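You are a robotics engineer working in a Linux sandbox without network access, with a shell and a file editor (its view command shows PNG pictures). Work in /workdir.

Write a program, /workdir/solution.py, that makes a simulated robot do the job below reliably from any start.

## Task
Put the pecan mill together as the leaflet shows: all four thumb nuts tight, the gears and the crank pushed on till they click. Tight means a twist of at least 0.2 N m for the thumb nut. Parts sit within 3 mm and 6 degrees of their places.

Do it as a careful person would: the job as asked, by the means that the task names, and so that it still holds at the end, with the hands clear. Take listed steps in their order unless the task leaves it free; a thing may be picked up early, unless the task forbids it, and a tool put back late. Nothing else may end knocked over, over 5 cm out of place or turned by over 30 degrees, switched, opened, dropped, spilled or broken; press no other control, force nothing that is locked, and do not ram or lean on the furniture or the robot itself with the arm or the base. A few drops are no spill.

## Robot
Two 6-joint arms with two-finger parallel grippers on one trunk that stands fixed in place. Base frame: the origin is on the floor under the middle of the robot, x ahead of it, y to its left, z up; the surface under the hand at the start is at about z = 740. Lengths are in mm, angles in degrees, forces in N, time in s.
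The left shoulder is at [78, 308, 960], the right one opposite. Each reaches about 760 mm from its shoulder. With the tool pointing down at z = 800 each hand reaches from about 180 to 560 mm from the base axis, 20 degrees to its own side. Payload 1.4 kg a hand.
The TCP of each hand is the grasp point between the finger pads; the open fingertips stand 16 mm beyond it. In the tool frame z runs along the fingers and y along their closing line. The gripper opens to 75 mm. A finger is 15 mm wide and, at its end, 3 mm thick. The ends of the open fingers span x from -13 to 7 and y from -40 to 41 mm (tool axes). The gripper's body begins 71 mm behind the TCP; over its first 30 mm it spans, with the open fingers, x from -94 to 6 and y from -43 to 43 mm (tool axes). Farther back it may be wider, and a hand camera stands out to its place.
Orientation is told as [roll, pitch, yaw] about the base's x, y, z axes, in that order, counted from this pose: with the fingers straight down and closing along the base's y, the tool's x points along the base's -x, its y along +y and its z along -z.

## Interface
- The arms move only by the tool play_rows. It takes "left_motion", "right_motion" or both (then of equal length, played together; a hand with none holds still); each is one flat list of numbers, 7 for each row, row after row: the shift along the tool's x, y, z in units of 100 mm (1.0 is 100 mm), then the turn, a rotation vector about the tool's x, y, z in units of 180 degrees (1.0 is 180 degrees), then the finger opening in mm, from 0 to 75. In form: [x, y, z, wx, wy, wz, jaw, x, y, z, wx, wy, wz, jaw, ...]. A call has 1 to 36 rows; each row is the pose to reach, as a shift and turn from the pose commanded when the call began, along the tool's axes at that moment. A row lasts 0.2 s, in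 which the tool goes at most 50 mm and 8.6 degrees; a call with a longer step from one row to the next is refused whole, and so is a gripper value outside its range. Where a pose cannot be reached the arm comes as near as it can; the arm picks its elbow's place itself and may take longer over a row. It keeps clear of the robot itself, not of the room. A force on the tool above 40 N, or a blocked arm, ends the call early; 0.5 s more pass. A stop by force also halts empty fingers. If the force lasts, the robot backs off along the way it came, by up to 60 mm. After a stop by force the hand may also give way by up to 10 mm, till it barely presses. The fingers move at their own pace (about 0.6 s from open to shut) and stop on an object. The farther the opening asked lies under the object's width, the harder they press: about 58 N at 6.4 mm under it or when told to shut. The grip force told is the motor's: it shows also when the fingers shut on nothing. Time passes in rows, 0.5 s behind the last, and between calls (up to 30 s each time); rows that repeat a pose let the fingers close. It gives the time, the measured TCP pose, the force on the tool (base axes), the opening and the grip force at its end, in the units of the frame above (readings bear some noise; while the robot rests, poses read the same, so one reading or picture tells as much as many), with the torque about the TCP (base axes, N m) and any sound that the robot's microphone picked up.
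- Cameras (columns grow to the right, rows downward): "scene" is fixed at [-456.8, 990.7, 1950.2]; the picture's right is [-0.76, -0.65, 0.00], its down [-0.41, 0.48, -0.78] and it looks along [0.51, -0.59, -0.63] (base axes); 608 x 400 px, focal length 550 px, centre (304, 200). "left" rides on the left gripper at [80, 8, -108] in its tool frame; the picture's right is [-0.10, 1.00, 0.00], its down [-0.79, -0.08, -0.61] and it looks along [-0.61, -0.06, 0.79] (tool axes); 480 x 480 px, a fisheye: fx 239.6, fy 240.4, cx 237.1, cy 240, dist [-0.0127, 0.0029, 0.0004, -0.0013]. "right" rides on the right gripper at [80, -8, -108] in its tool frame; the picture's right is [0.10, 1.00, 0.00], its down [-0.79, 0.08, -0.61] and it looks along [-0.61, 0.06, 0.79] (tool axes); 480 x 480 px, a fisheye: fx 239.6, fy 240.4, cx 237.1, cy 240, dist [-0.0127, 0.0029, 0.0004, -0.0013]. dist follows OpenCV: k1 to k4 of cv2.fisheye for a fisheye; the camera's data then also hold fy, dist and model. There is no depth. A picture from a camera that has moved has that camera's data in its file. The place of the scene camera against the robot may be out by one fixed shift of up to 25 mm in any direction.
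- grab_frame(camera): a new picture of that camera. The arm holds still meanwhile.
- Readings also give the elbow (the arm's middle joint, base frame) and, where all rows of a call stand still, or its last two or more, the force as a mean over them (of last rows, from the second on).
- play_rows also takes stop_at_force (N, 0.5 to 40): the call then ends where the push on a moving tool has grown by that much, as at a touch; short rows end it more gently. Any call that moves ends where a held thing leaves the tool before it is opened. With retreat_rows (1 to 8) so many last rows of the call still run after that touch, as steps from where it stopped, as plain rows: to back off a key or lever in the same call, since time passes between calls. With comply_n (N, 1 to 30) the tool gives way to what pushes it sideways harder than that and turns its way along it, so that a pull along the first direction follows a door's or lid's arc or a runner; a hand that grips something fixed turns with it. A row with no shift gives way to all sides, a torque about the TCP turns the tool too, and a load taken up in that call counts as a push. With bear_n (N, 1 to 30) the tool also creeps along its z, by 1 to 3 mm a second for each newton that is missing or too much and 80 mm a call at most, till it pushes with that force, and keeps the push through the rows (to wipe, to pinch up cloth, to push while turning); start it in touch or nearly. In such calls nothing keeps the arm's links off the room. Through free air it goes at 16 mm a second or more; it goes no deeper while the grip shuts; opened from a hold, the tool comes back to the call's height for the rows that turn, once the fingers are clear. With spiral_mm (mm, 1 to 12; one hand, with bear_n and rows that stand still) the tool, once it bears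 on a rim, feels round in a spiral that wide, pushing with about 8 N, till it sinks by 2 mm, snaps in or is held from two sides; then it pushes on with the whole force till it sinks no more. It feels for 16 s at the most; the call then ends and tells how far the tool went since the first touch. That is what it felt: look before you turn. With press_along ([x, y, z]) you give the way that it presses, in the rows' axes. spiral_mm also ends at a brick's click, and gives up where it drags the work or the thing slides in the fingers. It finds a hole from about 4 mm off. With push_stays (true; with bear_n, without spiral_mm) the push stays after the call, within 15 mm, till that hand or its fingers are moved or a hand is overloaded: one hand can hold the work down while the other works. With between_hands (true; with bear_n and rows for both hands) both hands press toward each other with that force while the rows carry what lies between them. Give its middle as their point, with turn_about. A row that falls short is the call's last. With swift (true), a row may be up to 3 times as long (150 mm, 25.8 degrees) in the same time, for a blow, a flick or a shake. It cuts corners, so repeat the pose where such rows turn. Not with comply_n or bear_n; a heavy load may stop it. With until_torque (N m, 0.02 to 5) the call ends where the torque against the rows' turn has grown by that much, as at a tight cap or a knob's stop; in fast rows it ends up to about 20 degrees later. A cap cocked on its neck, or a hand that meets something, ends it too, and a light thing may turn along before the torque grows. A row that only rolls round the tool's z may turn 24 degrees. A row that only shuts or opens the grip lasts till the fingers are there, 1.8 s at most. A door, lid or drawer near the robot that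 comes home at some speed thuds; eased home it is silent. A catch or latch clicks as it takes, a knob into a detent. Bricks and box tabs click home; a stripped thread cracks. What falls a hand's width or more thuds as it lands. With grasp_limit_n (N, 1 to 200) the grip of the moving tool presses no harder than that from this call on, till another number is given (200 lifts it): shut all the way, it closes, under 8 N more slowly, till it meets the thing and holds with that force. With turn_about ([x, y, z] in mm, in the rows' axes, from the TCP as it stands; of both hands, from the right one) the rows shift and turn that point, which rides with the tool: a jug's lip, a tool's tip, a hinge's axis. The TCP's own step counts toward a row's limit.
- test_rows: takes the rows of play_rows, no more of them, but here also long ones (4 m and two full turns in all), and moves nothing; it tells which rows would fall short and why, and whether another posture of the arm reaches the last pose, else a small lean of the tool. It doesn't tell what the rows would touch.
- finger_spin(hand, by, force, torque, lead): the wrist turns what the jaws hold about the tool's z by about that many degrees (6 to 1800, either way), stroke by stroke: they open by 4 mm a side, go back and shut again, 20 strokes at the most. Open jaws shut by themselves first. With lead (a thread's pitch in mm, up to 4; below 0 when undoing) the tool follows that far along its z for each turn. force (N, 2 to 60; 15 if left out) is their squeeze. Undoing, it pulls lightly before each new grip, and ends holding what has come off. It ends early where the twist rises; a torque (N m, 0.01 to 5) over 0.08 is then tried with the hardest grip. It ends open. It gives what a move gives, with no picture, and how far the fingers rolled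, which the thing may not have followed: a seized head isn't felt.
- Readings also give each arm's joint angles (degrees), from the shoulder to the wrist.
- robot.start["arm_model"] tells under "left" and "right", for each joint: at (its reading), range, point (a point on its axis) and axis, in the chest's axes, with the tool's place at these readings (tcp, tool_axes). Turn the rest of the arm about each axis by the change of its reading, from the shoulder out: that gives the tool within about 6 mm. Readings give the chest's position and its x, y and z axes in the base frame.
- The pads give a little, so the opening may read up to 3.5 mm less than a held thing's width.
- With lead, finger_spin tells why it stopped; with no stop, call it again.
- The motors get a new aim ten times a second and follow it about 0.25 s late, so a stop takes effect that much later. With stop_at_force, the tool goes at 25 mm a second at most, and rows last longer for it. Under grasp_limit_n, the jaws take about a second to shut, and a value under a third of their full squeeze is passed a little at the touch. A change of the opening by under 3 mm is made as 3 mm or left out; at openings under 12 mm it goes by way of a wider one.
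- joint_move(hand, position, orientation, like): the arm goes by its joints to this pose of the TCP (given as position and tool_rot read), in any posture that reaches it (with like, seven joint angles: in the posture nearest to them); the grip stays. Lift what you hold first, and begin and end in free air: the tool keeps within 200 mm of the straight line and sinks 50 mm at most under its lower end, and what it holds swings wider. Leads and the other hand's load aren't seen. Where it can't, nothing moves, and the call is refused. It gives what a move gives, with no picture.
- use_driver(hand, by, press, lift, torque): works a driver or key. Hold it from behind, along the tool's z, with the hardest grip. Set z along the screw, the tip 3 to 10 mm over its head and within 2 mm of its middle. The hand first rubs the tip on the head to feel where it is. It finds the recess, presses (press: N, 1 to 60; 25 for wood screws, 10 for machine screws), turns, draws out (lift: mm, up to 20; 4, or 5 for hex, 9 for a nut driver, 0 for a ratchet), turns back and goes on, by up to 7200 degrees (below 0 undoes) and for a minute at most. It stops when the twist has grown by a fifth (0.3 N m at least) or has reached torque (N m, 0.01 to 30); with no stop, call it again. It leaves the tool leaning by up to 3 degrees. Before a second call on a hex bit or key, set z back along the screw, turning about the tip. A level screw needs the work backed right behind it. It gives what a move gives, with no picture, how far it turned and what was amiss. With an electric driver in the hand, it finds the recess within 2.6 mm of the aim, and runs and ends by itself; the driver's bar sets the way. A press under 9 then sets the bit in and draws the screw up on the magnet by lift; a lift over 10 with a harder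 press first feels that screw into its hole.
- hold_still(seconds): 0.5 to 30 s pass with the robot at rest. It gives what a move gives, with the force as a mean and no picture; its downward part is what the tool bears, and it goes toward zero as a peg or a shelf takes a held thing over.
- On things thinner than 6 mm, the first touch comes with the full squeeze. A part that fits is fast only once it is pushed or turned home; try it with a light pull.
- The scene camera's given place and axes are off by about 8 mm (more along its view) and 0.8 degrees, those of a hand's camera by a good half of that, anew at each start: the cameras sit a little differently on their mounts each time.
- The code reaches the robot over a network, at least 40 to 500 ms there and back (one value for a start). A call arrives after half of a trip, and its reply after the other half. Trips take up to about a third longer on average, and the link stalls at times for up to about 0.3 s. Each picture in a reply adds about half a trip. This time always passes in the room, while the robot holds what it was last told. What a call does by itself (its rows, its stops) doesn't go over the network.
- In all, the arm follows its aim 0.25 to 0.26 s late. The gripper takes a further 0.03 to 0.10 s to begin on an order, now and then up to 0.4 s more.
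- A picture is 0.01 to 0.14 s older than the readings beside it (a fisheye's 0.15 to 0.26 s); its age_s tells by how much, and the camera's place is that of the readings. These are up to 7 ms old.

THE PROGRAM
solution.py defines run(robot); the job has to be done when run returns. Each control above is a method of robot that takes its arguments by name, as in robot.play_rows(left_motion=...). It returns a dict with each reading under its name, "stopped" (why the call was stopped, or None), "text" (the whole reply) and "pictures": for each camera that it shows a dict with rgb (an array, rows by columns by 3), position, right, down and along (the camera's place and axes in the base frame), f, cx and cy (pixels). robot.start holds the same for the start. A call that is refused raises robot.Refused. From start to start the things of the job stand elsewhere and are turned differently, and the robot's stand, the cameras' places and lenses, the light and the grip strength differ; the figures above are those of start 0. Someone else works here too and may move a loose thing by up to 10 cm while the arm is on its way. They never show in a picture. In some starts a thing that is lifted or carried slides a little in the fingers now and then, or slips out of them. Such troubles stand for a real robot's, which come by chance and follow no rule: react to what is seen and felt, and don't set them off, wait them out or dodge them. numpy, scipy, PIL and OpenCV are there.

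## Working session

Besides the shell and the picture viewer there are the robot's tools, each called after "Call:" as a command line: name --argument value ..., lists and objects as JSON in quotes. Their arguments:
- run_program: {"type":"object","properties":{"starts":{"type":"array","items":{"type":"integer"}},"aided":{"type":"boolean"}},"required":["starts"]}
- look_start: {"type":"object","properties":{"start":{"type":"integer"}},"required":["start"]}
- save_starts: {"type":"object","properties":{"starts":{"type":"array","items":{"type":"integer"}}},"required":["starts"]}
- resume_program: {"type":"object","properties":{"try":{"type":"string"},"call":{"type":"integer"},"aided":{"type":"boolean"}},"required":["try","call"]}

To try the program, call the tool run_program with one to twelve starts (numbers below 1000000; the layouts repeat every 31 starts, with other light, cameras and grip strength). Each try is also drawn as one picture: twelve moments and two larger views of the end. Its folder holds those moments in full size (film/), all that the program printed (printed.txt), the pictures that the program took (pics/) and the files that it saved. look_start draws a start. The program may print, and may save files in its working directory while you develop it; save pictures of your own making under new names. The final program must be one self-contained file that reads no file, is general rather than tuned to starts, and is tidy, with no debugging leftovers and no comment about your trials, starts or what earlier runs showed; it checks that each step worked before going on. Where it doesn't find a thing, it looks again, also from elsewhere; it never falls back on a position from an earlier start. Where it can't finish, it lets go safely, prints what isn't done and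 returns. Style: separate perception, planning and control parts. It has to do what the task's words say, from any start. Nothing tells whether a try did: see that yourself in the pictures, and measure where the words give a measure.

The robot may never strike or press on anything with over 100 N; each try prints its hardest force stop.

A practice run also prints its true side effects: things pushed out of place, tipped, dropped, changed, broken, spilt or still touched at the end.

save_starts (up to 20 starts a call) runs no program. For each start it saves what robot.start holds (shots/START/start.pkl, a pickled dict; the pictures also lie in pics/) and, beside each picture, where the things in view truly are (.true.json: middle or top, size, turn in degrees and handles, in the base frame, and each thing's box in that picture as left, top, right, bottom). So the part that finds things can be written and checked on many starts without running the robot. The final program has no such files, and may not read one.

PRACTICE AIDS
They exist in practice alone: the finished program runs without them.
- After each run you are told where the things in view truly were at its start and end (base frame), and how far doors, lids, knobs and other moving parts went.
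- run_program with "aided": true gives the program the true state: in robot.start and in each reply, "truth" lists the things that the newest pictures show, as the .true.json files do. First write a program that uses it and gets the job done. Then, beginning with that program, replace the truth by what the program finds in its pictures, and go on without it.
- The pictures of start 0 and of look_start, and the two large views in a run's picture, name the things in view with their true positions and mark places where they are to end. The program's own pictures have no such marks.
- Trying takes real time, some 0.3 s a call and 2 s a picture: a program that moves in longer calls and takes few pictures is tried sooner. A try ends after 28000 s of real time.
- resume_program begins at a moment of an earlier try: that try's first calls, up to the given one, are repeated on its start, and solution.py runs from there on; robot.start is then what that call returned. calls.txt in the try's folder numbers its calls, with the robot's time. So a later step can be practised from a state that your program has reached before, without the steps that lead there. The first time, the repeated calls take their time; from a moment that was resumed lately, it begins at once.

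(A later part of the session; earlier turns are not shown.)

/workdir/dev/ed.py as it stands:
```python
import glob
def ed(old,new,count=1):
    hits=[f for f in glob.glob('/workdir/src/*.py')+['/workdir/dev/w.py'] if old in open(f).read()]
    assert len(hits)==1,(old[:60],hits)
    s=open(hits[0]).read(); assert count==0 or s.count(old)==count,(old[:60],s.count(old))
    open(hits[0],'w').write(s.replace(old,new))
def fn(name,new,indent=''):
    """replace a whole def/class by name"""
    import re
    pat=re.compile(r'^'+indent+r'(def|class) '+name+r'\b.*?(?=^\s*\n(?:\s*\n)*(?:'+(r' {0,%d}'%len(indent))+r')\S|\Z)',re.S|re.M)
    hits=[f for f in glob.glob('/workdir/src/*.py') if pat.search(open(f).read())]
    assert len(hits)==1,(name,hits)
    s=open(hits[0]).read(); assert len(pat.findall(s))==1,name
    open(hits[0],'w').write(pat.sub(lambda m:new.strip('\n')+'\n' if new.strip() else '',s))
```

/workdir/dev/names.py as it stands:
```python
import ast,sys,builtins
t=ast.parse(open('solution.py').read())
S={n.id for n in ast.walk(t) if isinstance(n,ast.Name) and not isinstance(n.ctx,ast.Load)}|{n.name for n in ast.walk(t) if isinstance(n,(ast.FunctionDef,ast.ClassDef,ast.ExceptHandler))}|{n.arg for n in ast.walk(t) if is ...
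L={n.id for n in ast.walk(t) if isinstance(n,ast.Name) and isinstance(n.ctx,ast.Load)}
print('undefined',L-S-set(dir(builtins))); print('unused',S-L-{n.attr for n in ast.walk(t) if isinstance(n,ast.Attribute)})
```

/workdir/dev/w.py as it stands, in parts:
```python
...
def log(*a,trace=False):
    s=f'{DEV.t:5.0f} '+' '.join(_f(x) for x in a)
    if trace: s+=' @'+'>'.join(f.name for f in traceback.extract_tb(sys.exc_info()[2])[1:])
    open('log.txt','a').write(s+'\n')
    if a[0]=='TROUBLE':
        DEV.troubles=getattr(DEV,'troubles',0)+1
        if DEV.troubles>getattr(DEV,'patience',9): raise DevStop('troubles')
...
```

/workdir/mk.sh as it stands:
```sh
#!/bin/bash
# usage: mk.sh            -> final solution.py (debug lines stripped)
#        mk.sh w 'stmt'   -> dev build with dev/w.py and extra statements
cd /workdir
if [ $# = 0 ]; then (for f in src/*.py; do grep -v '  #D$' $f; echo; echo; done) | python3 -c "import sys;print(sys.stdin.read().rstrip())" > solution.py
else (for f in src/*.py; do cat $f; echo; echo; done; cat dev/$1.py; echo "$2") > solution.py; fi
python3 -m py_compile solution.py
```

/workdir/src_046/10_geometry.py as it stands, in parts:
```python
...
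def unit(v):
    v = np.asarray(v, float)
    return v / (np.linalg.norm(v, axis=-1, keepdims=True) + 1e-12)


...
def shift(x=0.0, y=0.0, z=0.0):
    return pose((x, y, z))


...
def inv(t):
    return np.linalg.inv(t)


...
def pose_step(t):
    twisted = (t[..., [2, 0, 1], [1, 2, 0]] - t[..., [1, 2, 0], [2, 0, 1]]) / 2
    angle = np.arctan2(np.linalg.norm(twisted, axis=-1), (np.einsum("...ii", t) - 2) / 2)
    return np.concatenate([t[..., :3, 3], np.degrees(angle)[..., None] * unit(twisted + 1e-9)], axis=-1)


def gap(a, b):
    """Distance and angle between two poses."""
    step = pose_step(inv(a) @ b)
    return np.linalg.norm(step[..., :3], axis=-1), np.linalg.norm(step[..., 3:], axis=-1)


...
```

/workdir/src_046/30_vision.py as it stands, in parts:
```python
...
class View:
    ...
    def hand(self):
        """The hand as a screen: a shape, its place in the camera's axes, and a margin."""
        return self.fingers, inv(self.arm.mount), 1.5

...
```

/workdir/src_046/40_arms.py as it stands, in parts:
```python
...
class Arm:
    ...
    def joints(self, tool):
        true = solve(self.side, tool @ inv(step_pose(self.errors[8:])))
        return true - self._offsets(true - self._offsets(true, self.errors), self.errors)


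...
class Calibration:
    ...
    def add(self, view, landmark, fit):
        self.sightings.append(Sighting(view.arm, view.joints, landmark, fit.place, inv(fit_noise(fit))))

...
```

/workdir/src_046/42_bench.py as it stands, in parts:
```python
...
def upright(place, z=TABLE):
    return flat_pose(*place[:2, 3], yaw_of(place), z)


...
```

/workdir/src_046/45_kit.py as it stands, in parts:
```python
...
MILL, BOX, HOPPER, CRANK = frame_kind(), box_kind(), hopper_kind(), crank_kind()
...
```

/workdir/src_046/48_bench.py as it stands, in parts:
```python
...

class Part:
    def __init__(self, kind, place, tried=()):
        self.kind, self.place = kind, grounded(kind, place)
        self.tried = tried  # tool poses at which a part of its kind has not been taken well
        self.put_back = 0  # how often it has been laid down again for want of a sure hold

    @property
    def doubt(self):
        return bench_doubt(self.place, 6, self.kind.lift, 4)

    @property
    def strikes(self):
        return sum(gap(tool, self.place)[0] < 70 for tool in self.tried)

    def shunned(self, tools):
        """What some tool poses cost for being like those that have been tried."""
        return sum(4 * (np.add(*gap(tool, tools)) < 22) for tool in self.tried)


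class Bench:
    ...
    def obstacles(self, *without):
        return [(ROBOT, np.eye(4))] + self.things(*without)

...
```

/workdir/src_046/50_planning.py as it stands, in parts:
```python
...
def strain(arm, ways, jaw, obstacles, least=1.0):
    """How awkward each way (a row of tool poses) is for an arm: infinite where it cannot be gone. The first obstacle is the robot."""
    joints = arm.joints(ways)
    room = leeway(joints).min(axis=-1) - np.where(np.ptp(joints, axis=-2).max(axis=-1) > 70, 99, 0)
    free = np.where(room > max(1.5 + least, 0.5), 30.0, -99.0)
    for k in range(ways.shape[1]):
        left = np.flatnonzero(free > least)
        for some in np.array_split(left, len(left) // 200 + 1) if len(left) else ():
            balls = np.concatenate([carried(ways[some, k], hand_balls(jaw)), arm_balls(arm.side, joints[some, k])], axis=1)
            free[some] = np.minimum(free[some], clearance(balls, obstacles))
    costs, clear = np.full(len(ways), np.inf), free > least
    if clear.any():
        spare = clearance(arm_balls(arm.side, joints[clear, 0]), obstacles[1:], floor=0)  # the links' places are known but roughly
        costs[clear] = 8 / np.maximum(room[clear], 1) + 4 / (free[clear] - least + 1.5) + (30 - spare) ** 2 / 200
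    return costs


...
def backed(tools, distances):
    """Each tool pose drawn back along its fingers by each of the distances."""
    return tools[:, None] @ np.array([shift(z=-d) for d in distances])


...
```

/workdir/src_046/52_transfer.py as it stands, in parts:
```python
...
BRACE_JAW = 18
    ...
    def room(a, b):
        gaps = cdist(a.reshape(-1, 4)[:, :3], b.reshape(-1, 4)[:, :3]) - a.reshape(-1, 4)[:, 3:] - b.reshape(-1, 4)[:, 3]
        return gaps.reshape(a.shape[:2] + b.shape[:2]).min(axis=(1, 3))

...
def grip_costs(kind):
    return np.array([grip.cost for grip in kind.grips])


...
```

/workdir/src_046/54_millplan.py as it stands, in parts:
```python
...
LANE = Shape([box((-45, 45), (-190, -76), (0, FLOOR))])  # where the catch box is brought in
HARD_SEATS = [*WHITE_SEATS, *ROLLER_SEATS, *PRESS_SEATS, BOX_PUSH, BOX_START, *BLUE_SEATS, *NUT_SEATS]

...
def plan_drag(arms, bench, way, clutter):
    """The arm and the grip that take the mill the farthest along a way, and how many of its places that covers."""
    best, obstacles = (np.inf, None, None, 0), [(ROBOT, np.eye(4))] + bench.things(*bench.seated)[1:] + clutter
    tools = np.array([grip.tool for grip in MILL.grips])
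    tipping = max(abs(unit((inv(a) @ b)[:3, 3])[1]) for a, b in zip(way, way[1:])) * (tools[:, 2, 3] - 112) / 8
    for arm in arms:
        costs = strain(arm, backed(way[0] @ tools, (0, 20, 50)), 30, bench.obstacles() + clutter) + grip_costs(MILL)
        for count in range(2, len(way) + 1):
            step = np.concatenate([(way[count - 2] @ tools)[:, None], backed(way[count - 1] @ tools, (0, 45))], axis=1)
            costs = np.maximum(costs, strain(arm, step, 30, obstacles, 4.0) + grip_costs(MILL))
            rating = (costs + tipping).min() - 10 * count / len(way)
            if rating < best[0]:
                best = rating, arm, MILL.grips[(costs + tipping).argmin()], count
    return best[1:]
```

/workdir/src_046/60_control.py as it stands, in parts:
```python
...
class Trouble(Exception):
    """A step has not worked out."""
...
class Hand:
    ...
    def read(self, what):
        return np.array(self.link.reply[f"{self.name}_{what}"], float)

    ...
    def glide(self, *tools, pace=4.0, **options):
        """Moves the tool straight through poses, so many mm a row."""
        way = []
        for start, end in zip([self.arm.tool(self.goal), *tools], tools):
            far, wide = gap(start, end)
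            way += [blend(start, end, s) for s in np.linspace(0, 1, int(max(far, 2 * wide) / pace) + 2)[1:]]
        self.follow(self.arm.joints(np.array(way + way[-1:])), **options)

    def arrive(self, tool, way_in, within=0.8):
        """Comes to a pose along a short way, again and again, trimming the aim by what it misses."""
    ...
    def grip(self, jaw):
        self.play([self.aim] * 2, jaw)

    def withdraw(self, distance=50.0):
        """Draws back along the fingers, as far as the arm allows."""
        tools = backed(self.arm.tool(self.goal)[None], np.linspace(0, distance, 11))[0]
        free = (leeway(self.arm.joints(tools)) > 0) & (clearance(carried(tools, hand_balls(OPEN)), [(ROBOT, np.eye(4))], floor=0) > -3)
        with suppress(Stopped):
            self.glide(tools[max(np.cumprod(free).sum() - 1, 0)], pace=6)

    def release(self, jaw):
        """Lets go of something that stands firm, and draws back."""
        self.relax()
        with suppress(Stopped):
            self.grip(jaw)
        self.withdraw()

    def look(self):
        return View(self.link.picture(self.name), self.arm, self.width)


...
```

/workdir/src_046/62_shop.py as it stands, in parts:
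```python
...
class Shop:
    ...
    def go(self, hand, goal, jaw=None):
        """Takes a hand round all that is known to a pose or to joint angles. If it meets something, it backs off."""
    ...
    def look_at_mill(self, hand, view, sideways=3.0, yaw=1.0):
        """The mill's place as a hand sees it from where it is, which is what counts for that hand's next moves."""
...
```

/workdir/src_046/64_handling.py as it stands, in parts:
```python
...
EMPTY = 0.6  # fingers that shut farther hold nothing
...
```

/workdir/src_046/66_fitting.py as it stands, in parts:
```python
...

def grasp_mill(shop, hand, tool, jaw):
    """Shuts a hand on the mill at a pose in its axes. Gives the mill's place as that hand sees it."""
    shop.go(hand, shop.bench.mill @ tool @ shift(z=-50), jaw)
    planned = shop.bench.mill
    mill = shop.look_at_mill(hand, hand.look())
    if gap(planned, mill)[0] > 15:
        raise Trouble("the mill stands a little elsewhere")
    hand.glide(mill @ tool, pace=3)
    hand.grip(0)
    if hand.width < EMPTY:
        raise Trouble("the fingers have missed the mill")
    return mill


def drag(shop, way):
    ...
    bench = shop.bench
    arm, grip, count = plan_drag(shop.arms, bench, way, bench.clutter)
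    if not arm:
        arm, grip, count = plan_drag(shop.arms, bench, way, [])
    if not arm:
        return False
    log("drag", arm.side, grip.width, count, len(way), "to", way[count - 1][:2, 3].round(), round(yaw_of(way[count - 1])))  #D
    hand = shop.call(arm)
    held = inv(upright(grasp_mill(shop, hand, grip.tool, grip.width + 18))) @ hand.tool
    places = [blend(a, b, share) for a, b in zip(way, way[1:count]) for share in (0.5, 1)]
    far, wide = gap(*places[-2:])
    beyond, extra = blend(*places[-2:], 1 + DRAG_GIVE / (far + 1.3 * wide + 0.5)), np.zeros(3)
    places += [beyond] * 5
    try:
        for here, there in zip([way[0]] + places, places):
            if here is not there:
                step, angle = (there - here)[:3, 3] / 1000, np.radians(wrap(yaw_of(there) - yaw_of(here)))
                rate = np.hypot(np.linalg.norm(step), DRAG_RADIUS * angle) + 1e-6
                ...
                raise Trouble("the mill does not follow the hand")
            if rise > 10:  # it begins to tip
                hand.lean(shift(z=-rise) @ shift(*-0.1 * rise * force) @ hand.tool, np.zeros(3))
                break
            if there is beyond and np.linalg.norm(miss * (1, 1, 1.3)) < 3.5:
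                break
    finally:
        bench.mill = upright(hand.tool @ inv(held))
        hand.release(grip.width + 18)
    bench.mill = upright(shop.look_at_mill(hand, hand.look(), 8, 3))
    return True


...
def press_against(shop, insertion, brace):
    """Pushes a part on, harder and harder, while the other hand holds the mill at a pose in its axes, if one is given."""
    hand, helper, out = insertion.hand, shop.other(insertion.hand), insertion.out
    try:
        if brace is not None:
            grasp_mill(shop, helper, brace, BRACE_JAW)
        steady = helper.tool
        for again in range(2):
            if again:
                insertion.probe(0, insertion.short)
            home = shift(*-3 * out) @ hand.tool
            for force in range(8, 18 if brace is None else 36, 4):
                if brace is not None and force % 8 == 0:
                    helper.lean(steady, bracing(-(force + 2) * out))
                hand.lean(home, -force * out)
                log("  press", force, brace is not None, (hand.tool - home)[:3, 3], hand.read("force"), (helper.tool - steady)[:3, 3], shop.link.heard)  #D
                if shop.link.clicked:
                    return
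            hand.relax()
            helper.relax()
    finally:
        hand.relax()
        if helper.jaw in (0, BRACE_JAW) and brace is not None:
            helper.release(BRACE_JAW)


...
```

```bash
cd /workdir && grep -v "^ *File\|^    " runs/046_start187/log.txt | head -60 | cut -c1-200
```

```text
  128 stock [610.3 15.8] 89 lacking [] [[1.2 -0.7 -0.7 -0.6 0.9 -0.8 0.3 0.8 0.3 -0.5 -1.4 0.1 -0.2 0.1] [-1.1 -0.8 -0.4 0.9 -0.4 -1.0 0.2 1.1 2.2 0.4 -0.5 0.1 -0.2 -0.1]]
  128 STEP 1 standing the frame within reach calls 51 cpu 26
  128 shove [435.0 -150.0] 0 22 [white bearing black gear hopper crank finger guard thumb nut]
  128 take white bearing [449.0 -5.0 740.0] 1 cost 1.1 jaw 24 z [0.5 -0.2 -0.9]
  170   see white bearing 1.44 [0.2 1.5 0.8 0.3 -0.3 -0.8]
  172   see white bearing 1.48 [0.6 -2.0 0.8 0.6 -0.5 0.0]
  175   shut [-0.5 -0.2 0.1 0.0 -0.1 0.2] w 9.3
  178   held 0.75  [-2.4 -0.6 3.4 -0.9 -0.2 -0.3] w 9.3
  178 lay white bearing [448.0 48.0 740.0]
  181   held 0.71  [0.3 -0.2 -0.4 -1.8 0.4 0.7] w 9.3
  185   down [0.2 1.1 1.2 0.1 0.2 0.1]
  191 take black gear [439.0 -71.0 740.0] -1 cost 1.2 jaw 34 z [0.3 0.4 -0.9]
  201   see black gear 1.28 [0.6 3.0 0.1 -0.0 -0.1 0.2]
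  204   see black gear 1.18 [0.6 0.6 0.0 0.0 -0.0 0.2]
  210   touch 1.0 2.2 [-0.1 -0.1] [0.4 0.7 -0.6]
  211   see again 1.14 [2.4 -0.8 -0.0]
  216   shut [0.7 0.2 0.3 0.3 0.3 0.3] w 18.4
  218   held 0.53  [-0.7 0.1 -0.8 -0.5 -0.1 0.6] w 18.4
  218 lay black gear [376.0 -24.0 740.0]
  224   held 0.47  [-0.3 -0.2 -1.4 -0.4 -0.3 0.4] w 18.4
  228   down [0.2 -0.2 2.4 -0.0 -0.0 0.0]
  234 take hopper [627.0 -225.0 740.0] -1 cost 0.4 jaw 17.2 z [0.7 0.2 -0.6]
  240   see hopper 1.37 [-0.6 1.1 -0.5 -0.2 0.1 -0.2]
  242   see hopper 1.22 [2.4 0.1 -1.0 -0.1 0.0 0.2]
  247   shut [0.5 0.2 0.2 -0.0 -0.0 0.1] w 2.8
  250   held 0.78  [0.7 -0.1 -0.4 -0.1 0.2 0.1] w 2.8
  250 lay hopper [616.0 -300.0 740.0]
  252   held 0.78  [0.6 -0.1 -0.3 -0.1 0.1 0.1] w 2.8
  256   down [0.8 0.3 0.8 0.1 0.0 -0.1]
  262 take finger guard [507.0 -148.0 740.0] -1 cost 0.3 jaw 27.6 z [0.6 0.1 -0.8]
  269   see finger guard 1.39 [-0.2 1.6 0.2 -0.1 -0.2 -0.0]
  271   see finger guard 1.33 [0.4 -2.6 -0.1 -0.1 -0.1 -0.5]
  278   shut [-0.6 0.4 0.1 -0.4 0.1 -0.3] w 12.5
  280   held 0.83  [-1.1 -0.2 -0.5 -0.1 -0.1 -0.2] w 12.5
  280 lay finger guard [496.0 108.0 740.0]
  288   held 0.81  [-1.2 0.0 -0.5 -0.2 0.0 -0.2] w 12.5
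  292   down [-0.6 -0.3 -0.3 0.2 -0.1 -0.2]
  298 take thumb nut [344.0 -175.0 740.0] -1 cost 1.4 jaw 40 z [-0.0 -0.0 -1.0]
  303   see thumb nut 1.18 [2.3 0.9 0.0 -0.1 0.0 0.0]
  306   see thumb nut 1.09 [0.5 1.4 -0.0 -0.0 0.1 0.0]
  310   touch 5.5 2.1 [-1.6 -0.7] [0.4 -0.3 -0.9]
  312   see again 1.08 [-0.0 0.7 -0.0]
  316   shut [0.6 -0.2 0.7 -0.0 0.5 -0.2] w 24.1
  318   held 0.76  [2.2 -0.2 0.2 0.1 -0.8 0.0] w 24.1
  318 lay thumb nut [364.0 36.0 740.0]
  327   held 0.78  [2.1 -0.0 0.2 0.4 -0.6 0.0] w 24.1
  332   down [-0.8 0.6 2.2 0.1 0.1 -0.0]
  337 shove [435.0 175.0] 0 22 [finger guard thumb nut catch box white bearing black gear]
  337 take finger guard [496.0 108.0 740.0] -1 cost 0.7 jaw 27.6 z [0.3 0.6 -0.8]
  362   see finger guard 1.4 [-0.2 -1.8 0.4 0.1 -0.3 -0.3]
  364   see finger guard 1.33 [-0.3 2.1 0.0 -0.1 -0.1 -0.0]
  370   shut [-0.5 1.3 -1.2 -0.1 0.0 0.4] w 12.5
  372   held 0.83  [0.8 0.0 -0.2 0.4 0.1 0.6] w 12.5
  372 lay finger guard [448.0 -72.0 740.0]
  376   held 0.86  [1.0 0.2 -0.6 0.7 0.1 0.5] w 12.5
  381   down [0.1 1.3 0.5 -0.1 -0.2 0.1]
  386 take thumb nut [386.0 85.0 740.0] 1 cost 1.5 jaw 40 z [0.3 0.0 -0.9]
  397   see thumb nut 0.9 [1.5 -2.7 0.1 -0.1 -0.0 -0.0]
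  399   see thumb nut 0.86 [1.9 1.1 0.3 -0.1 -0.2 0.0]
  404   touch 4.5 3.5 [-2.8 1.7] [0.8 -0.0 -0.7]
```

```bash
cd /workdir && grep -v "^ *File\|^    " runs/046_start187/log.txt | sed -n 60,130p | cut -c1-200; grep -B8 -A3 "STOP" runs/046_start188/log.txt | cut -c1-330
```

```text
  404   touch 4.5 3.5 [-2.8 1.7] [0.8 -0.0 -0.7]
  406   see again 0.86 [-0.8 -0.4 -0.0]
  412   shut [-0.7 -0.7 -0.8 0.2 -0.2 -0.2] w 25.9
  414   held 0.74  [0.4 -0.0 -1.5 0.4 0.1 -0.1] w 25.9
  414 lay thumb nut [364.0 -84.0 740.0]
  419   held 0.71  [0.7 0.1 -1.4 0.8 -2.1 -0.3] w 25.9
  423   down [-1.6 -0.3 2.6 -0.0 0.3 0.1]
  429 take catch box [408.0 169.0 740.0] -1 cost 3.5 jaw 17.2 z [0.3 -0.0 -0.9]
  445   see catch box 1.36 [-0.9 -0.4 -0.3 0.3 -0.8 2.0]
  447   see catch box 1.31 [1.3 2.0 -0.0 -0.6 -0.4 -0.2]
  454   shut [-0.4 1.1 -0.0 -0.3 -0.0 -0.0] w 3.4
  457   held 0.68  [0.1 -0.2 2.4 1.2 3.4 1.1] w 3.3
  457 lay catch box [472.0 -264.0 740.0]
  475   anchor right [0.0 0.0 0.0 0.0 0.0 0.0] [0.7 -2.5 -1.4 0.2 -4.3 0.1]
  479   anchor right [0.0 0.0 0.0 0.0 0.0 0.0] [-0.0 -0.2 -0.6 -1.1 -3.3 1.2]
  479 TROUBLE the right arm is held back @stand_mill>move_aside>set_aside>lay_down>go>travel
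  479 lay catch box [496.0 -204.0 740.0]
  481 CRASH Traceback (most recent call last):
TypeError: can't multiply sequence by non-int of type 'numpy.bool'

  509   see white bearing 1.49 [-1.8 -2.9 -0.6 -0.3 0.3 -0.2]
  514   rake down -12.3
  525   raked [74.2 0.3 -0.3]
  576   inspect 1 [[[239.6 323.4 745.6] [-10.0 -0.9 0.0] 1.42]] [[[231.0 325.0 745.0] -84.0 90] [[359.0 145.0 842.0] -164.0 0]]
  576 search 0 3 [[white bearing [240.0 323.0 746.0] 1.42]] doubtful []
  576 take white bearing [240.0 323.0 746.0] 1 cost 4.6 jaw 39 z [-0.0 0.0 -1.0]
  580   see white bearing 1.64 [2.5 0.6 -4.0 0.1 -0.2 0.2]
  582   see white bearing 1.55 [1.5 0.5 -2.0 0.1 0.0 0.3]
  589   STOP left at [16.5 10.4 155.5 13.2 90.5 -69.2] rows [16.4 11.7 156.3 12.0 90.1 -69.4] [16.4 11.7 156.3 12.0 90.1 -69.4] [stops so far: 1, the hardest at 40 N stopped in row 1 (left hand): the force on the tool passed its limit at 40 N (the readings are from after the stop); the commanded pose is now the measured one]
  590   anchor left [0.2 -0.4 0.1 0.5 0.1 0.2] [0.0 -0.4 0.1 0.4 0.0 0.1]
  590 TROUBLE the left arm stopped: stopped in row 1 (left hand): the force on the tool passed its limit at 40 N (the readings are from after the stop); the commanded pose is now the measured one @put_in>fetch>take>seize>grip>play
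  594 take white bearing [246.0 320.0 747.0] 1 cost 4.7 jaw 39 z [0.0 -0.2 -1.0]
  602   see white bearing 1.53 [-5.0 -1.2 -0.8 0.0 2.0 -0.0]
  604   see white bearing 1.5 [0.9 0.6 -2.7 0.1 -0.2 -0.1]
  606   STOP left at [-14.2 3.1 155.8 22.6 81.7 -97.5] rows [-15.2 5.3 157.2 19.1 80.2 -98.6] [-14.2 9.0 157.9 14.7 80.2 -97.6] [stops so far: 2, the hardest at 46 N stopped in row 6 (left hand): the force on the tool passed its limit at 46 N (the readings are from after the stop); the commanded pose is now the measured one]
  607   anchor left [0.0 0.0 0.0 0.0 0.0 0.0] [0.0 -0.1 -0.1 0.2 0.0 0.0]
  607 TROUBLE the left arm stopped: stopped in row 6 (left hand): the force on the tool passed its limit at 46 N (the readings are from after the stop); the commanded pose is now the measured one @put_in>fetch>take>seize>glide>follow>play
  609 take white bearing [249.0 324.0 746.0] 1 cost 5.0 jaw 39 z [-0.0 0.2 -1.0]
  630   see white bearing 1.47 [-3.5 0.6 4.4 -0.0 0.0 -0.4]
  633   see white bearing 1.53 [-0.7 0.4 -2.3 0.1 0.2 -0.6]
  635   STOP left at [-23.5 2.8 156.4 18.0 98.7 72.3] rows [-23.0 4.5 157.6 15.4 100.5 73.0] [-23.2 8.1 158.2 11.1 101.0 73.0] [stops so far: 3, the hardest at 46 N stopped in row 6 (left hand): the force on the tool passed its limit at 40 N (the readings are from after the stop); the commanded pose is now the measured one]
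  636   anchor left [0.0 0.0 0.0 0.0 0.0 0.0] [-0.0 -0.0 0.0 0.0 -0.0 0.1]
  636 TROUBLE the left arm stopped: stopped in row 6 (left hand): the force on the tool passed its limit at 40 N (the readings are from after the stop); the commanded pose is now the measured one @put_in>fetch>take>seize>glide>follow>play
  637 take white bearing [246.0 328.0 747.0] 1 cost 5.7 jaw 39 z [-0.0 0.4 -0.9]
```

```bash
cd /workdir && diff -r src src_046; cat > /tmp/e.py <<'E'
exec(open('/workdir/dev/ed.py').read())
fn('grasp_mill','''def grasp_mill(shop, hand, tool, jaw, back):
    """Shuts a hand on the mill at a pose in its axes, coming from so far back. Gives the mill's place as that hand sees it."""
    planned = shop.bench.mill
    shop.go(hand, planned @ tool @ shift(z=-back), jaw)
    mill = shop.look_at_mill(hand, hand.look())
    if gap(planned, mill)[0] > 15:
        raise Trouble("the mill stands a little elsewhere")
    hand.arrive(mill @ tool @ shift(z=6 - back), 6 * (mill @ tool)[:3, 2], 2.5)
    hand.glide(mill @ tool, pace=3)
    log("  grasp mill", pose_step(inv(mill @ tool) @ hand.tool))  #D
    hand.grip(0)
    if hand.width < EMPTY:
        raise Trouble("the fingers have missed the mill")
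    return mill
''')
ed('''    held = inv(upright(grasp_mill(shop, hand, grip.tool, grip.width + 18))) @ hand.tool
''','''    bench.tried[MILL].append(grip.tool)
    held = inv(upright(grasp_mill(shop, hand, grip.tool, grip.width + DRAG_SLACK, DRAG_HOVER))) @ hand.tool
''')
ed('''        hand.release(grip.width + 18)
''','''        hand.release(grip.width + DRAG_SLACK, DRAG_HOVER)
    bench.tried[MILL].pop()
''')
ed('''grasp_mill(shop, helper, brace, BRACE_JAW)''','''grasp_mill(shop, helper, brace, BRACE_JAW, 50)''')
ed('''    def release(self, jaw):''','''    def release(self, jaw, distance=50.0):''')
ed('''            self.grip(jaw)
        self.withdraw()
''','''            self.grip(jaw)
        self.withdraw(distance)
''')
ed('''HARD_SEATS = [''','''DRAG_SLACK, DRAG_HOVER = 20, 68  # by how much the fingers open beyond the frame's wall, and how far back they are clear of it
HARD_SEATS = [''')
ed('''    tipping = max(abs(unit((inv(a) @ b)[:3, 3])[1]) for a, b in zip(way, way[1:])) * (tools[:, 2, 3] - 112) / 8
''','''    tipping = max(abs(unit((inv(a) @ b)[:3, 3])[1]) for a, b in zip(way, way[1:])) * (tools[:, 2, 3] - 112) / 8
    extra = grip_costs(MILL) + tipping + repeat_costs(bench.tried[MILL], tools)
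''')
ed('''backed(way[0] @ tools, (0, 20, 50)), 30, bench.obstacles() + clutter) + grip_costs(MILL)''','''backed(way[0] @ tools, (0, 20, 45, DRAG_HOVER)), 30, bench.obstacles() + clutter)''')
ed('''strain(arm, step, 30, obstacles, 4.0) + grip_costs(MILL))''','''strain(arm, step, 30, obstacles, 4.0))''')
ed('''(costs + tipping).min()''','''(costs + extra).min()''')
ed('''(costs + tipping).argmin()''','''(costs + extra).argmin()''')
ed('''
    def shunned(self, tools):
        """What some tool poses cost for being like those that have been tried."""
        return sum(4 * (np.add(*gap(tool, tools)) < 22) for tool in self.tried)
''','')
ed('''class Part:
''','''def repeat_costs(tried, tools):
    """What some tool poses cost for being like those that have been tried."""
    return sum(4 * (np.add(*gap(tool, tools)) < 22) for tool in tried)


class Part:
''')
E
python3 /tmp/e.py; grep -n "\.shunned(" src/*
```

```text
diff -r src/44_sights.py src_046/44_sights.py
83c83
<     return seen, best.score, best is not kept and bool(np.linalg.norm(pose_step(inv(tool) @ seen)[[0, 2, 4]]) > 3)
---
>     return seen, best.score, best is not kept and np.linalg.norm(pose_step(inv(tool) @ seen)[[0, 2, 4]]) > 3
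src/52_transfer.py:107:    shunned = part.shunned(places @ np.array([grip.tool for grip in kind.grips])[:, None])
src/52_transfer.py:323:            costs = strain(arm, ways, 0, obstacles) + tools[:, :3, 2] @ (2 * unit(step) - 3 * Z) + 12 / (lane + 4) + part.shunned(tools)
```

```bash
cd /workdir && cat > /tmp/e.py <<'E'
exec(open('/workdir/dev/ed.py').read())
ed('''    shunned = part.shunned(places @ np.array([grip.tool for grip in kind.grips])[:, None])''','''    shunned = repeat_costs(part.tried, places @ np.array([grip.tool for grip in kind.grips])[:, None])''')
ed('''            costs = strain(arm, ways, 0, obstacles) + tools[:, :3, 2] @ (2 * unit(step) - 3 * Z) + 12 / (lane + 4) + part.shunned(tools)''',
'''            costs = strain(arm, ways, 0, obstacles) + repeat_costs(part.tried, tools)
            costs += tools[:, :3, 2] @ (2 * unit(step) - 3 * Z) + 12 / (lane + 4)''')
ed('''        costs[clear] = 8 / np.maximum(room[clear], 1) + 4 / (free[clear] - least + 1.5) + (30 - spare) ** 2 / 200
''','''        folded = np.maximum(joints[clear, 0, 2] - 148, 0)  # a folded arm takes its own friction for a great force
        costs[clear] = 8 / np.maximum(room[clear], 1) + 4 / (free[clear] - least + 1.5) + (30 - spare) ** 2 / 200 + folded / 3
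''')
E
python3 /tmp/e.py; sed -n 215,368p src/52_transfer.py; cat dev/dry.py
```

```text
    """A place in the air where the other hand can take a held part with a grip that takes it on."""
    giver, taker = arms if hold.arm is arms[0] else arms[::-1]
    costs = onward[arms.index(taker)]
    ways = [(costs[k], kind.grips[k], turn_) for k in some_of([k for k in np.argsort(costs) if costs[k] < np.inf])
            for turn_ in kind.turns[::len(kind.turns) // 12 or 1]]
    giving = np.vstack(finger_sweep(hold.grip.tool, hold.grip.width, min(OPEN, hold.grip.width + 8)))
    offers, options = offering_poses(giver), []
    for cost, grip, turn_ in ways:
        jaw = min(OPEN, grip.width + PICK_SLACK)
        room = clearance(finger_sweep(turn_ @ grip.tool, grip.width, jaw), [(Balls(giving), np.eye(4))], floor=-np.inf).min()
        if room > 5:
            places = offers @ inv(hold.grip.tool) @ turn_
            free = leeway(taker.joints(backed(places @ grip.tool, (0, 55)))).min(axis=1)
            options += [(cost + 12 / room + 20 / free[k], offers[k], grip, places[k], jaw) for k in np.argsort(-free)[:4] if free[k] > 6]
    for cost, offer, grip, place, jaw in sorted(options, key=lambda option: option[0])[:40]:
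        body = arm_body(giver.side, giver.joints(offer), offer, hand_balls(OPEN)[-26:], 10)
        strains = (strain(giver, backed(offer[None], (0, 50)), OPEN, obstacles, 10)
                   + strain(taker, backed((place @ grip.tool)[None], (0, 25, 55)), jaw, obstacles + [body], 10))
        if strains[0] < np.inf:
            place_ = offer @ inv(hold.grip.tool)
            return Put(hold.cost + cost + strains[0], hold, place_, Pick(cost, taker, grip, Part(kind, place_), place, jaw))
    return NO_PUT


def relay_costs(arms, part, onward, obstacles):
    """For each arm and some of a part's grips, what it takes to hand the part over to a grip that takes it on."""
    kind, costs = part.kind, np.full(np.shape(onward), np.inf)
    for side, arm in enumerate(arms):
        for k in some_of(list(np.argsort(grip_costs(kind))), 15):
            costs[side, k] = plan_meeting(arms, kind, Pick(0, arm, kind.grips[k], part, None, 0), onward, obstacles).cost
    return costs


def plan_regrasp(arms, bench, holds, onward, obstacles, least=1.0):
    """How to come from one of some holds to a grip that takes a part on: by way of the bench, or from hand to hand."""
    part = holds[0].part
    kind, near = part.kind, (part.place[:2, 3] + (380, 0)) / 2
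    kept_free = footprint((LANE, bench.mill)) & (kind is not BOX and BOX_SEAT not in bench.seated)
    room = bench.room([part], np.any([kept_free] + [np.linalg.norm(CELLS - tool[:2, 3], axis=-1) < 25 for tool in part.tried], axis=0))
    for relayed in (False, True):
        costs = relay_costs(arms, part, onward, obstacles) if relayed else onward
        best = NO_PUT if kind in ROLLERS else plan_rest(arms, holds, costs, room, near, obstacles, least)
        for hold in some_of(holds, 9):
            if best.cost > 9 + 9 * relayed:
                best = min(best, plan_meeting(arms, kind, hold, costs, obstacles), key=lambda put: put.cost)
        if best.hold:
            return best
    later = np.where(np.isfinite(onward).any(axis=1, keepdims=True), 16, 26) + grip_costs(kind)
    if all((kind.rests[0].place @ hold.grip.tool)[2, 2] > 0.3 for hold in holds):  # from below: the other hand has to set it upright
        for hold in some_of(holds, 9):
            if (put := plan_meeting(arms, kind, hold, np.where(kind.handy, later, np.inf), obstacles)).hold:
                return put
    return plan_rest(arms, holds, np.minimum(onward, later), room, near, obstacles, least)


def plan_fetch(arms, bench, seat):
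    """The pick that starts a part on its way to a seat, straight if that can be and has not failed; None if there is none."""
    parts = [part for part in bench.loose if part.kind is seat.kind]
    onward = onward_costs(arms, seat, bench, *parts)
    for clutter in (bench.clutter, []) if onward.min() < np.inf else ():
        straight = min((pick for part in parts for pick in picks(arms, part, bench.obstacles(part) + clutter, onward)[:1]),
                       key=lambda pick: pick.cost, default=None)
        if straight and (straight.part.strikes < 2 or straight.cost < 6):
            return straight
        for part in parts:
            holds = any_picks(arms, part, bench.obstacles(part) + clutter)
            put = plan_regrasp(arms, bench, holds, onward, bench.obstacles(part) + clutter) if holds else NO_PUT
            if put.hold and (put.taker or sum(gap(put.place, put.hold.place)) > 30):
                return put.hold
        if straight:
            return straight
    return None


def find_blocker(arms, bench, seat):
    """A loose part without which the next one could be picked up and seated."""
    parts = [part for part in bench.loose if part.kind is seat.kind]
    spots = [part.place for part in parts] + [bench.mill @ shift(*seat.out * seat.lead) @ seat.place]
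    for other in sorted(bench.loose, key=lambda other: min(gap(other.place, spot)[0] for spot in spots))[:len(parts) + 5]:
        if (seat_costs(arms, seat, bench.mill, bench.obstacles(other, *parts)).min() < np.inf
                and any(any_picks(arms, part, bench.obstacles(other, part)) for part in parts if part is not other)):
            return other
    return None


Rake = namedtuple("Rake", "cost arm tool step")
RAKE_HOVER = 10


def summit(shape, place):
    """A spot on the top of a lying thing: near its middle, and rather toward the middle of the bench."""
    offsets = np.mgrid[-60:61:2, -60:61:2, 0:1].reshape(3, -1).T
    spots = np.r_[apply(place, shape.centre)[:2], apply(place, shape.corners)[:, 2].max()] + offsets
    ratings = np.linalg.norm(offsets, axis=1) + 0.8 * np.linalg.norm(spots[:, :2] - (420, 0), axis=1)
    return spots[np.argmin(ratings + 99 * (shape.depth(apply(inv(place), spots - 4 * Z)) > 0))]


def plan_rake(arms, bench, part):
    """A stroke of a shut hand that, pressing on a part's top, draws it to where it can be picked up; or None."""
    shape, obstacles = part.kind.shape, bench.obstacles(part)
    tools = np.array([pose(summit(shape, part.place), turn(Z, yaw)) @ shift(7, 0, 2) @ spin(Y, 90 + slope) @ spin(Z, roll) @ shift(z=-15.5)
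                      for yaw in range(0, 360, 15) for slope in (22, 28, 36, 45, 55) for roll in range(0, 360, 90)])
    room, rakes = bench.room([part]), []
    for step in (length * turn(Z, angle) @ X for angle in range(0, 360, 30) for length in (45, 75)):
        lane = room[footprint((shape, part.place), (shape, shift(*step) @ part.place))].min()
        ways = shifted(tools, [0 * Z, step / 2, step, step + 30 * Z])
        ways = np.concatenate([backed(shift(z=RAKE_HOVER) @ tools, (55, 0)), ways], axis=1)
        for arm in arms:
            costs = strain(arm, ways, 0, obstacles) + repeat_costs(part.tried, tools)
            costs += tools[:, :3, 2] @ (2 * unit(step) - 3 * Z) + 12 / (lane + 4)
            rakes.append(Rake(costs.min(), arm, tools[costs.argmin()], step))
    rakes = [rake for rake in sorted(rakes, key=lambda rake: rake.cost) if rake.cost < np.inf]
    for plan in (picks, any_picks):
        for rake in rakes[:12]:
            if plan(arms, Part(part.kind, shift(*0.7 * rake.step) @ part.place), obstacles):
                return rake
    return next(iter(rakes), None)


def best_stop(hold, seat, bench):
    """The place in its seat, in the mill's axes, that a part is brought to the most easily as it is held; or None."""
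    if not seat.serves(hold.meant) or gap(hold.meant.tool, hold.grip.tool)[1] > 15 and seat in PRESS_SEATS:
        return None
    strains = sum(seat_strains(hold.arm, [grip], seat, bench.mill, bench.obstacles(), least=least)[0] / 2
                  for grip, least in ((hold.meant, -0.3), (hold.grip, -2.5)))
    hanging = 1 - seat.stops[:, 2, 1] if seat.kind is CRANK else 0
    return seat.stops[np.argmin(strains + hanging)] if strains.min() < np.inf else None


Sweep = namedtuple("Sweep", "rating arm tools entry")  # the hand comes down from above one of the poses
SWEEP_STEP, SWEEP_JAW, SWEEP_HOVER = 7.5, 34, 30


def plan_sweep(arms, seat, mill, obstacles):
    """The hand and its poses, in the mill's axes, for the best clockwise stroke on a nut that has come down."""
    best = Sweep(-np.inf, None, None, 0)
    turns = np.array([spin(Z, -angle) for angle in np.arange(0, 450, SWEEP_STEP)])
    for grip in [g for g in pinches((0, 0, 11), Y, 26, ((0, 0, 8.5),)) if g.tool[2, 2] < -0.7]:
        tools = seat.place @ turns @ grip.tool
        for arm in arms:
            strains, entries = [strain(arm, shifted(mill @ tools, np.outer(heights, Z)), SWEEP_JAW, obstacles, least)
                                for heights, least in (((0, 8), 2.0), ((18, SWEEP_HOVER), 0.0))]
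            smooth, run = abs(np.diff(arm.joints(mill @ tools), axis=0, prepend=0)).max(axis=1) < 4 * SWEEP_STEP, 0
            for k in range(len(tools)):
                run = (run * smooth[k] + 1) * np.isfinite(strains[k])
                length = min(run, 12)
                first = k + 1 - (run + length) // 2
                chosen = slice(first, first + length)
                if length > 3 and entries[chosen].min() < np.inf:
                    rating = np.log(length - 2) - 0.9 * np.arccos(-grip.tool[2, 2]) - 0.1 * strains[chosen].mean()
                    if rating > best.rating:
                        best = Sweep(rating, arm, tools[chosen], entries[chosen].argmin())
    return best
# kinematic dry run of the real control flow with perfect perception:  dry.py [n...]
exec(open('/workdir/dev/st.py').read())
import pickle
K={k.name:k for k in KIT}; OUT=[]; RNG=np.random.default_rng(int(os.environ.get('SEED',0)))
def log(*a,trace=False):
    if a[0] in('take','lay','hand over','rake','shove','drag','put back','TROUBLE','insert','FAILED'): OUT.append(' '.join(_f(x) for x in a[:5 if a[0] in('shove','take') else 3 if a[0] in ('lay','rake') else 2]).replace('.0',''))
    if a[0]=='  braces' and a[1]==0: OUT.append('NOBRACE')
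def print(*a): pass
class L:
    heard=''; clicked=False
class FH(Hand):
    def __init__(s,name,arm): s.name,s.side,s.jaw,s.hold,s.arm=name,SIDES[name],OPEN,None,arm; s.aim=s.goal=s.j=PARK.copy(); s.trim=np.zeros(6); s.bumps=[]; s.lookouts=[]; s.adrift=False; s.w=OPEN; s.stop=6
    joints=property(lambda s:s.j); width=property(lambda s:s.w)
    def read(s,w): return np.zeros(3)
    def play(s,aims,jaw=None):
        s.j=s.aim=np.clip(s.goal,LIMITS[:,0],LIMITS[:,1])
        if jaw is not None: s.jaw=float(np.ravel(jaw)[-1]); s.w=s.jaw or s.stop
    def look(s): return types.SimpleNamespace(arm=s.arm)
def sight_part(view,kind,place,things,doubt): return place,1.3
_seize=seize
def seize(hand,pick,tool): hand.stop=pick.grip.width; m=_seize(hand,pick,tool); return m+np.r_[RNG.normal(0,1.2,3),0,RNG.normal(0,1),0]
def feel_down(shop,pick,tool,rel): return tool
def check_hold(hand,view): return False
def look_from_aside(*a): pass
def confirm(*a): pass
def look_at_seat(shop,view,seat,wanted): return shop.bench.mill,pose_step(inv(wanted)@shop.bench.seated[seat])
Shop.look_at_mill=lambda s,h,v,a=3,b=1: s.bench.mill@(flat_pose(*RNG.normal(0,2.5,2),RNG.normal(0,1.5)) if a==8 else shift(*RNG.normal(0,1.5,3)))
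Insertion.feel_in=lambda s:(s.move_to(0),True)[1]; Insertion.is_captive=lambda s:True
def press_against(shop,ins,brace):
    h=shop.other(ins.hand)
    if brace is not None: grasp_mill(shop,h,brace,BRACE_JAW); h.release(BRACE_JAW)
    shop.link.clicked=True
_put=put_in
def put_in(shop,seat): shop.link.clicked=False; _put(shop,seat)
Strokes.run_down=lambda s:setattr(s,'turned',6.5); Strokes.tighten=lambda s:True
_rake=plan_rake; PEND=[]
def plan_rake(arms,b,part):
    r=_rake(arms,b,part)
    if r: PEND.append((part.kind,shift(*.8*r.step)@part.place))
    return r
_pb=put_back
def put_back(shop,hand): PEND.append((hand.hold.kind,hand.hold.part.place)); _pb(shop,hand)
_rec=recover
def recover(shop,c):
    t=c[-1]
    if isinstance(t,PartAstray): PEND.append((t.part.kind,t.part.place))
    _rec(shop,c)
def _search(s,spots,views=None):
    while PEND:
        k,p=PEND.pop()
        if k in s.lacking(): s.bench.add(k,p)
Shop.search=_search
def true_seat(*a): return ""
def dev_askew(*a): pass
def one(n):
    A,M,P,B=pickle.load(open(f'/workdir/data/full{n}.pkl','rb')); arms=[Arm(s,a[0]) for s,a in zip((1,-1),A)]
    for a,(mo,e) in zip(arms,A): a.errors=e
    b=Bench(M)
    for k,pl in P: b.add(K[k],pl)
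    b.chart(B>.5); OUT.clear(); PEND.clear()
    for k,c in b.lacking().items():
        OUT.append(f'LACK {k.name}')
    s=object.__new__(Shop); s.link=L(); s.hands=[FH(nm,a) for nm,a in zip(SIDES,arms)]; s.arms=arms; s.bench=b; s.chance=np.random.default_rng(0)
    s.calibration=types.SimpleNamespace(doubt=lambda v,p:0); t=time.process_time(); fails=0
    for name,step,*args in list(steps())[1:]:
        if step in(put_in,screw_down) and args[0] not in b.seated and args[0].kind in s.lacking() and not any(p.kind is args[0].kind for p in b.loose): b.seated[args[0]]=args[0].place; continue
        try: attempt(s,step,*args)
        except Trouble as e:
            log('FAILED',name); fails+=1; break
        except Exception: OUT.append('CRASH '+traceback.format_exc()[-400:]); fails+=1; break
    open(f'/workdir/data/dry{n}.txt','w').write('\n'.join(OUT)); c=lambda w:sum(o.startswith(w) for o in OUT)
    _print(n,'FAIL'*fails,f"take {c('take')} meet {c('hand over')} drag {c('drag')} rake {c('rake')} t{time.process_time()-t:.0f}",[o[8:60] if o[0]=='T' else o for o in OUT if o.startswith(('TROUBLE','FAILED','CRASH','NOBRACE','LACK'))][:6],flush=True)
if __name__=='__main__':
    import multiprocessing as mp
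    with mp.Pool(int(os.environ.get('J',2))) as p: p.map(one,[int(a) for a in sys.argv[1:]] or range(62,93),1)
```

```bash
cd /workdir && sed -i 's/grasp_mill(shop,h,brace,BRACE_JAW)/grasp_mill(shop,h,brace,BRACE_JAW,50)/' dev/dry.py && sed -i 's/# a folded arm takes its own friction for a great force/# short levers make the force reading unsure/' src/50_planning.py && time OMP_NUM_THREADS=1 J=2 python3 dev/dry.py 74 75 76 77 78 79 80 81 82 83 84 85 86 87 88 89; python3 dev/names.py
```

```text
74  take 24 meet 2 drag 1 rake 0 t40 []
75  take 17 meet 4 drag 1 rake 0 t52 ['LACK thumb nut']
76  take 26 meet 1 drag 1 rake 0 t49 []
77  take 24 meet 3 drag 1 rake 1 t57 []
79  take 18 meet 0 drag 1 rake 0 t42 []
78  take 24 meet 2 drag 1 rake 0 t66 []
80  take 21 meet 0 drag 1 rake 0 t42 []
81  take 22 meet 4 drag 1 rake 0 t50 []
82  take 20 meet 4 drag 1 rake 0 t42 []
83  take 18 meet 3 drag 1 rake 0 t39 []
85  take 21 meet 2 drag 1 rake 0 t39 ['NOBRACE']
86  take 21 meet 3 drag 1 rake 0 t43 []
84  take 21 meet 5 drag 1 rake 2 t100 ['LACK thumb nut']
87  take 19 meet 4 drag 1 rake 0 t44 []
88  take 23 meet 4 drag 2 rake 0 t52 []
89  take 21 meet 0 drag 1 rake 0 t46 []
undefined set()
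unused {None, '_Shop', '_', 'persistent_id', 'persistent_load', 'truth'}
real	7m3.873s
user	13m23.754s
sys	0m3.443s
```

```bash
cd /workdir && cp -r src src_047 && ./mk.sh w 'DEV.limit=6000; DEV.patience=30' && tail -3 solution.py
```

```text
    except DevStop as e: log('DEVSTOP',e); print('DEVSTOP',e); dev_end(None)
    except Exception: log('CRASH',traceback.format_exc()); print(traceback.format_exc()[-600:])
DEV.limit=6000; DEV.patience=30
```

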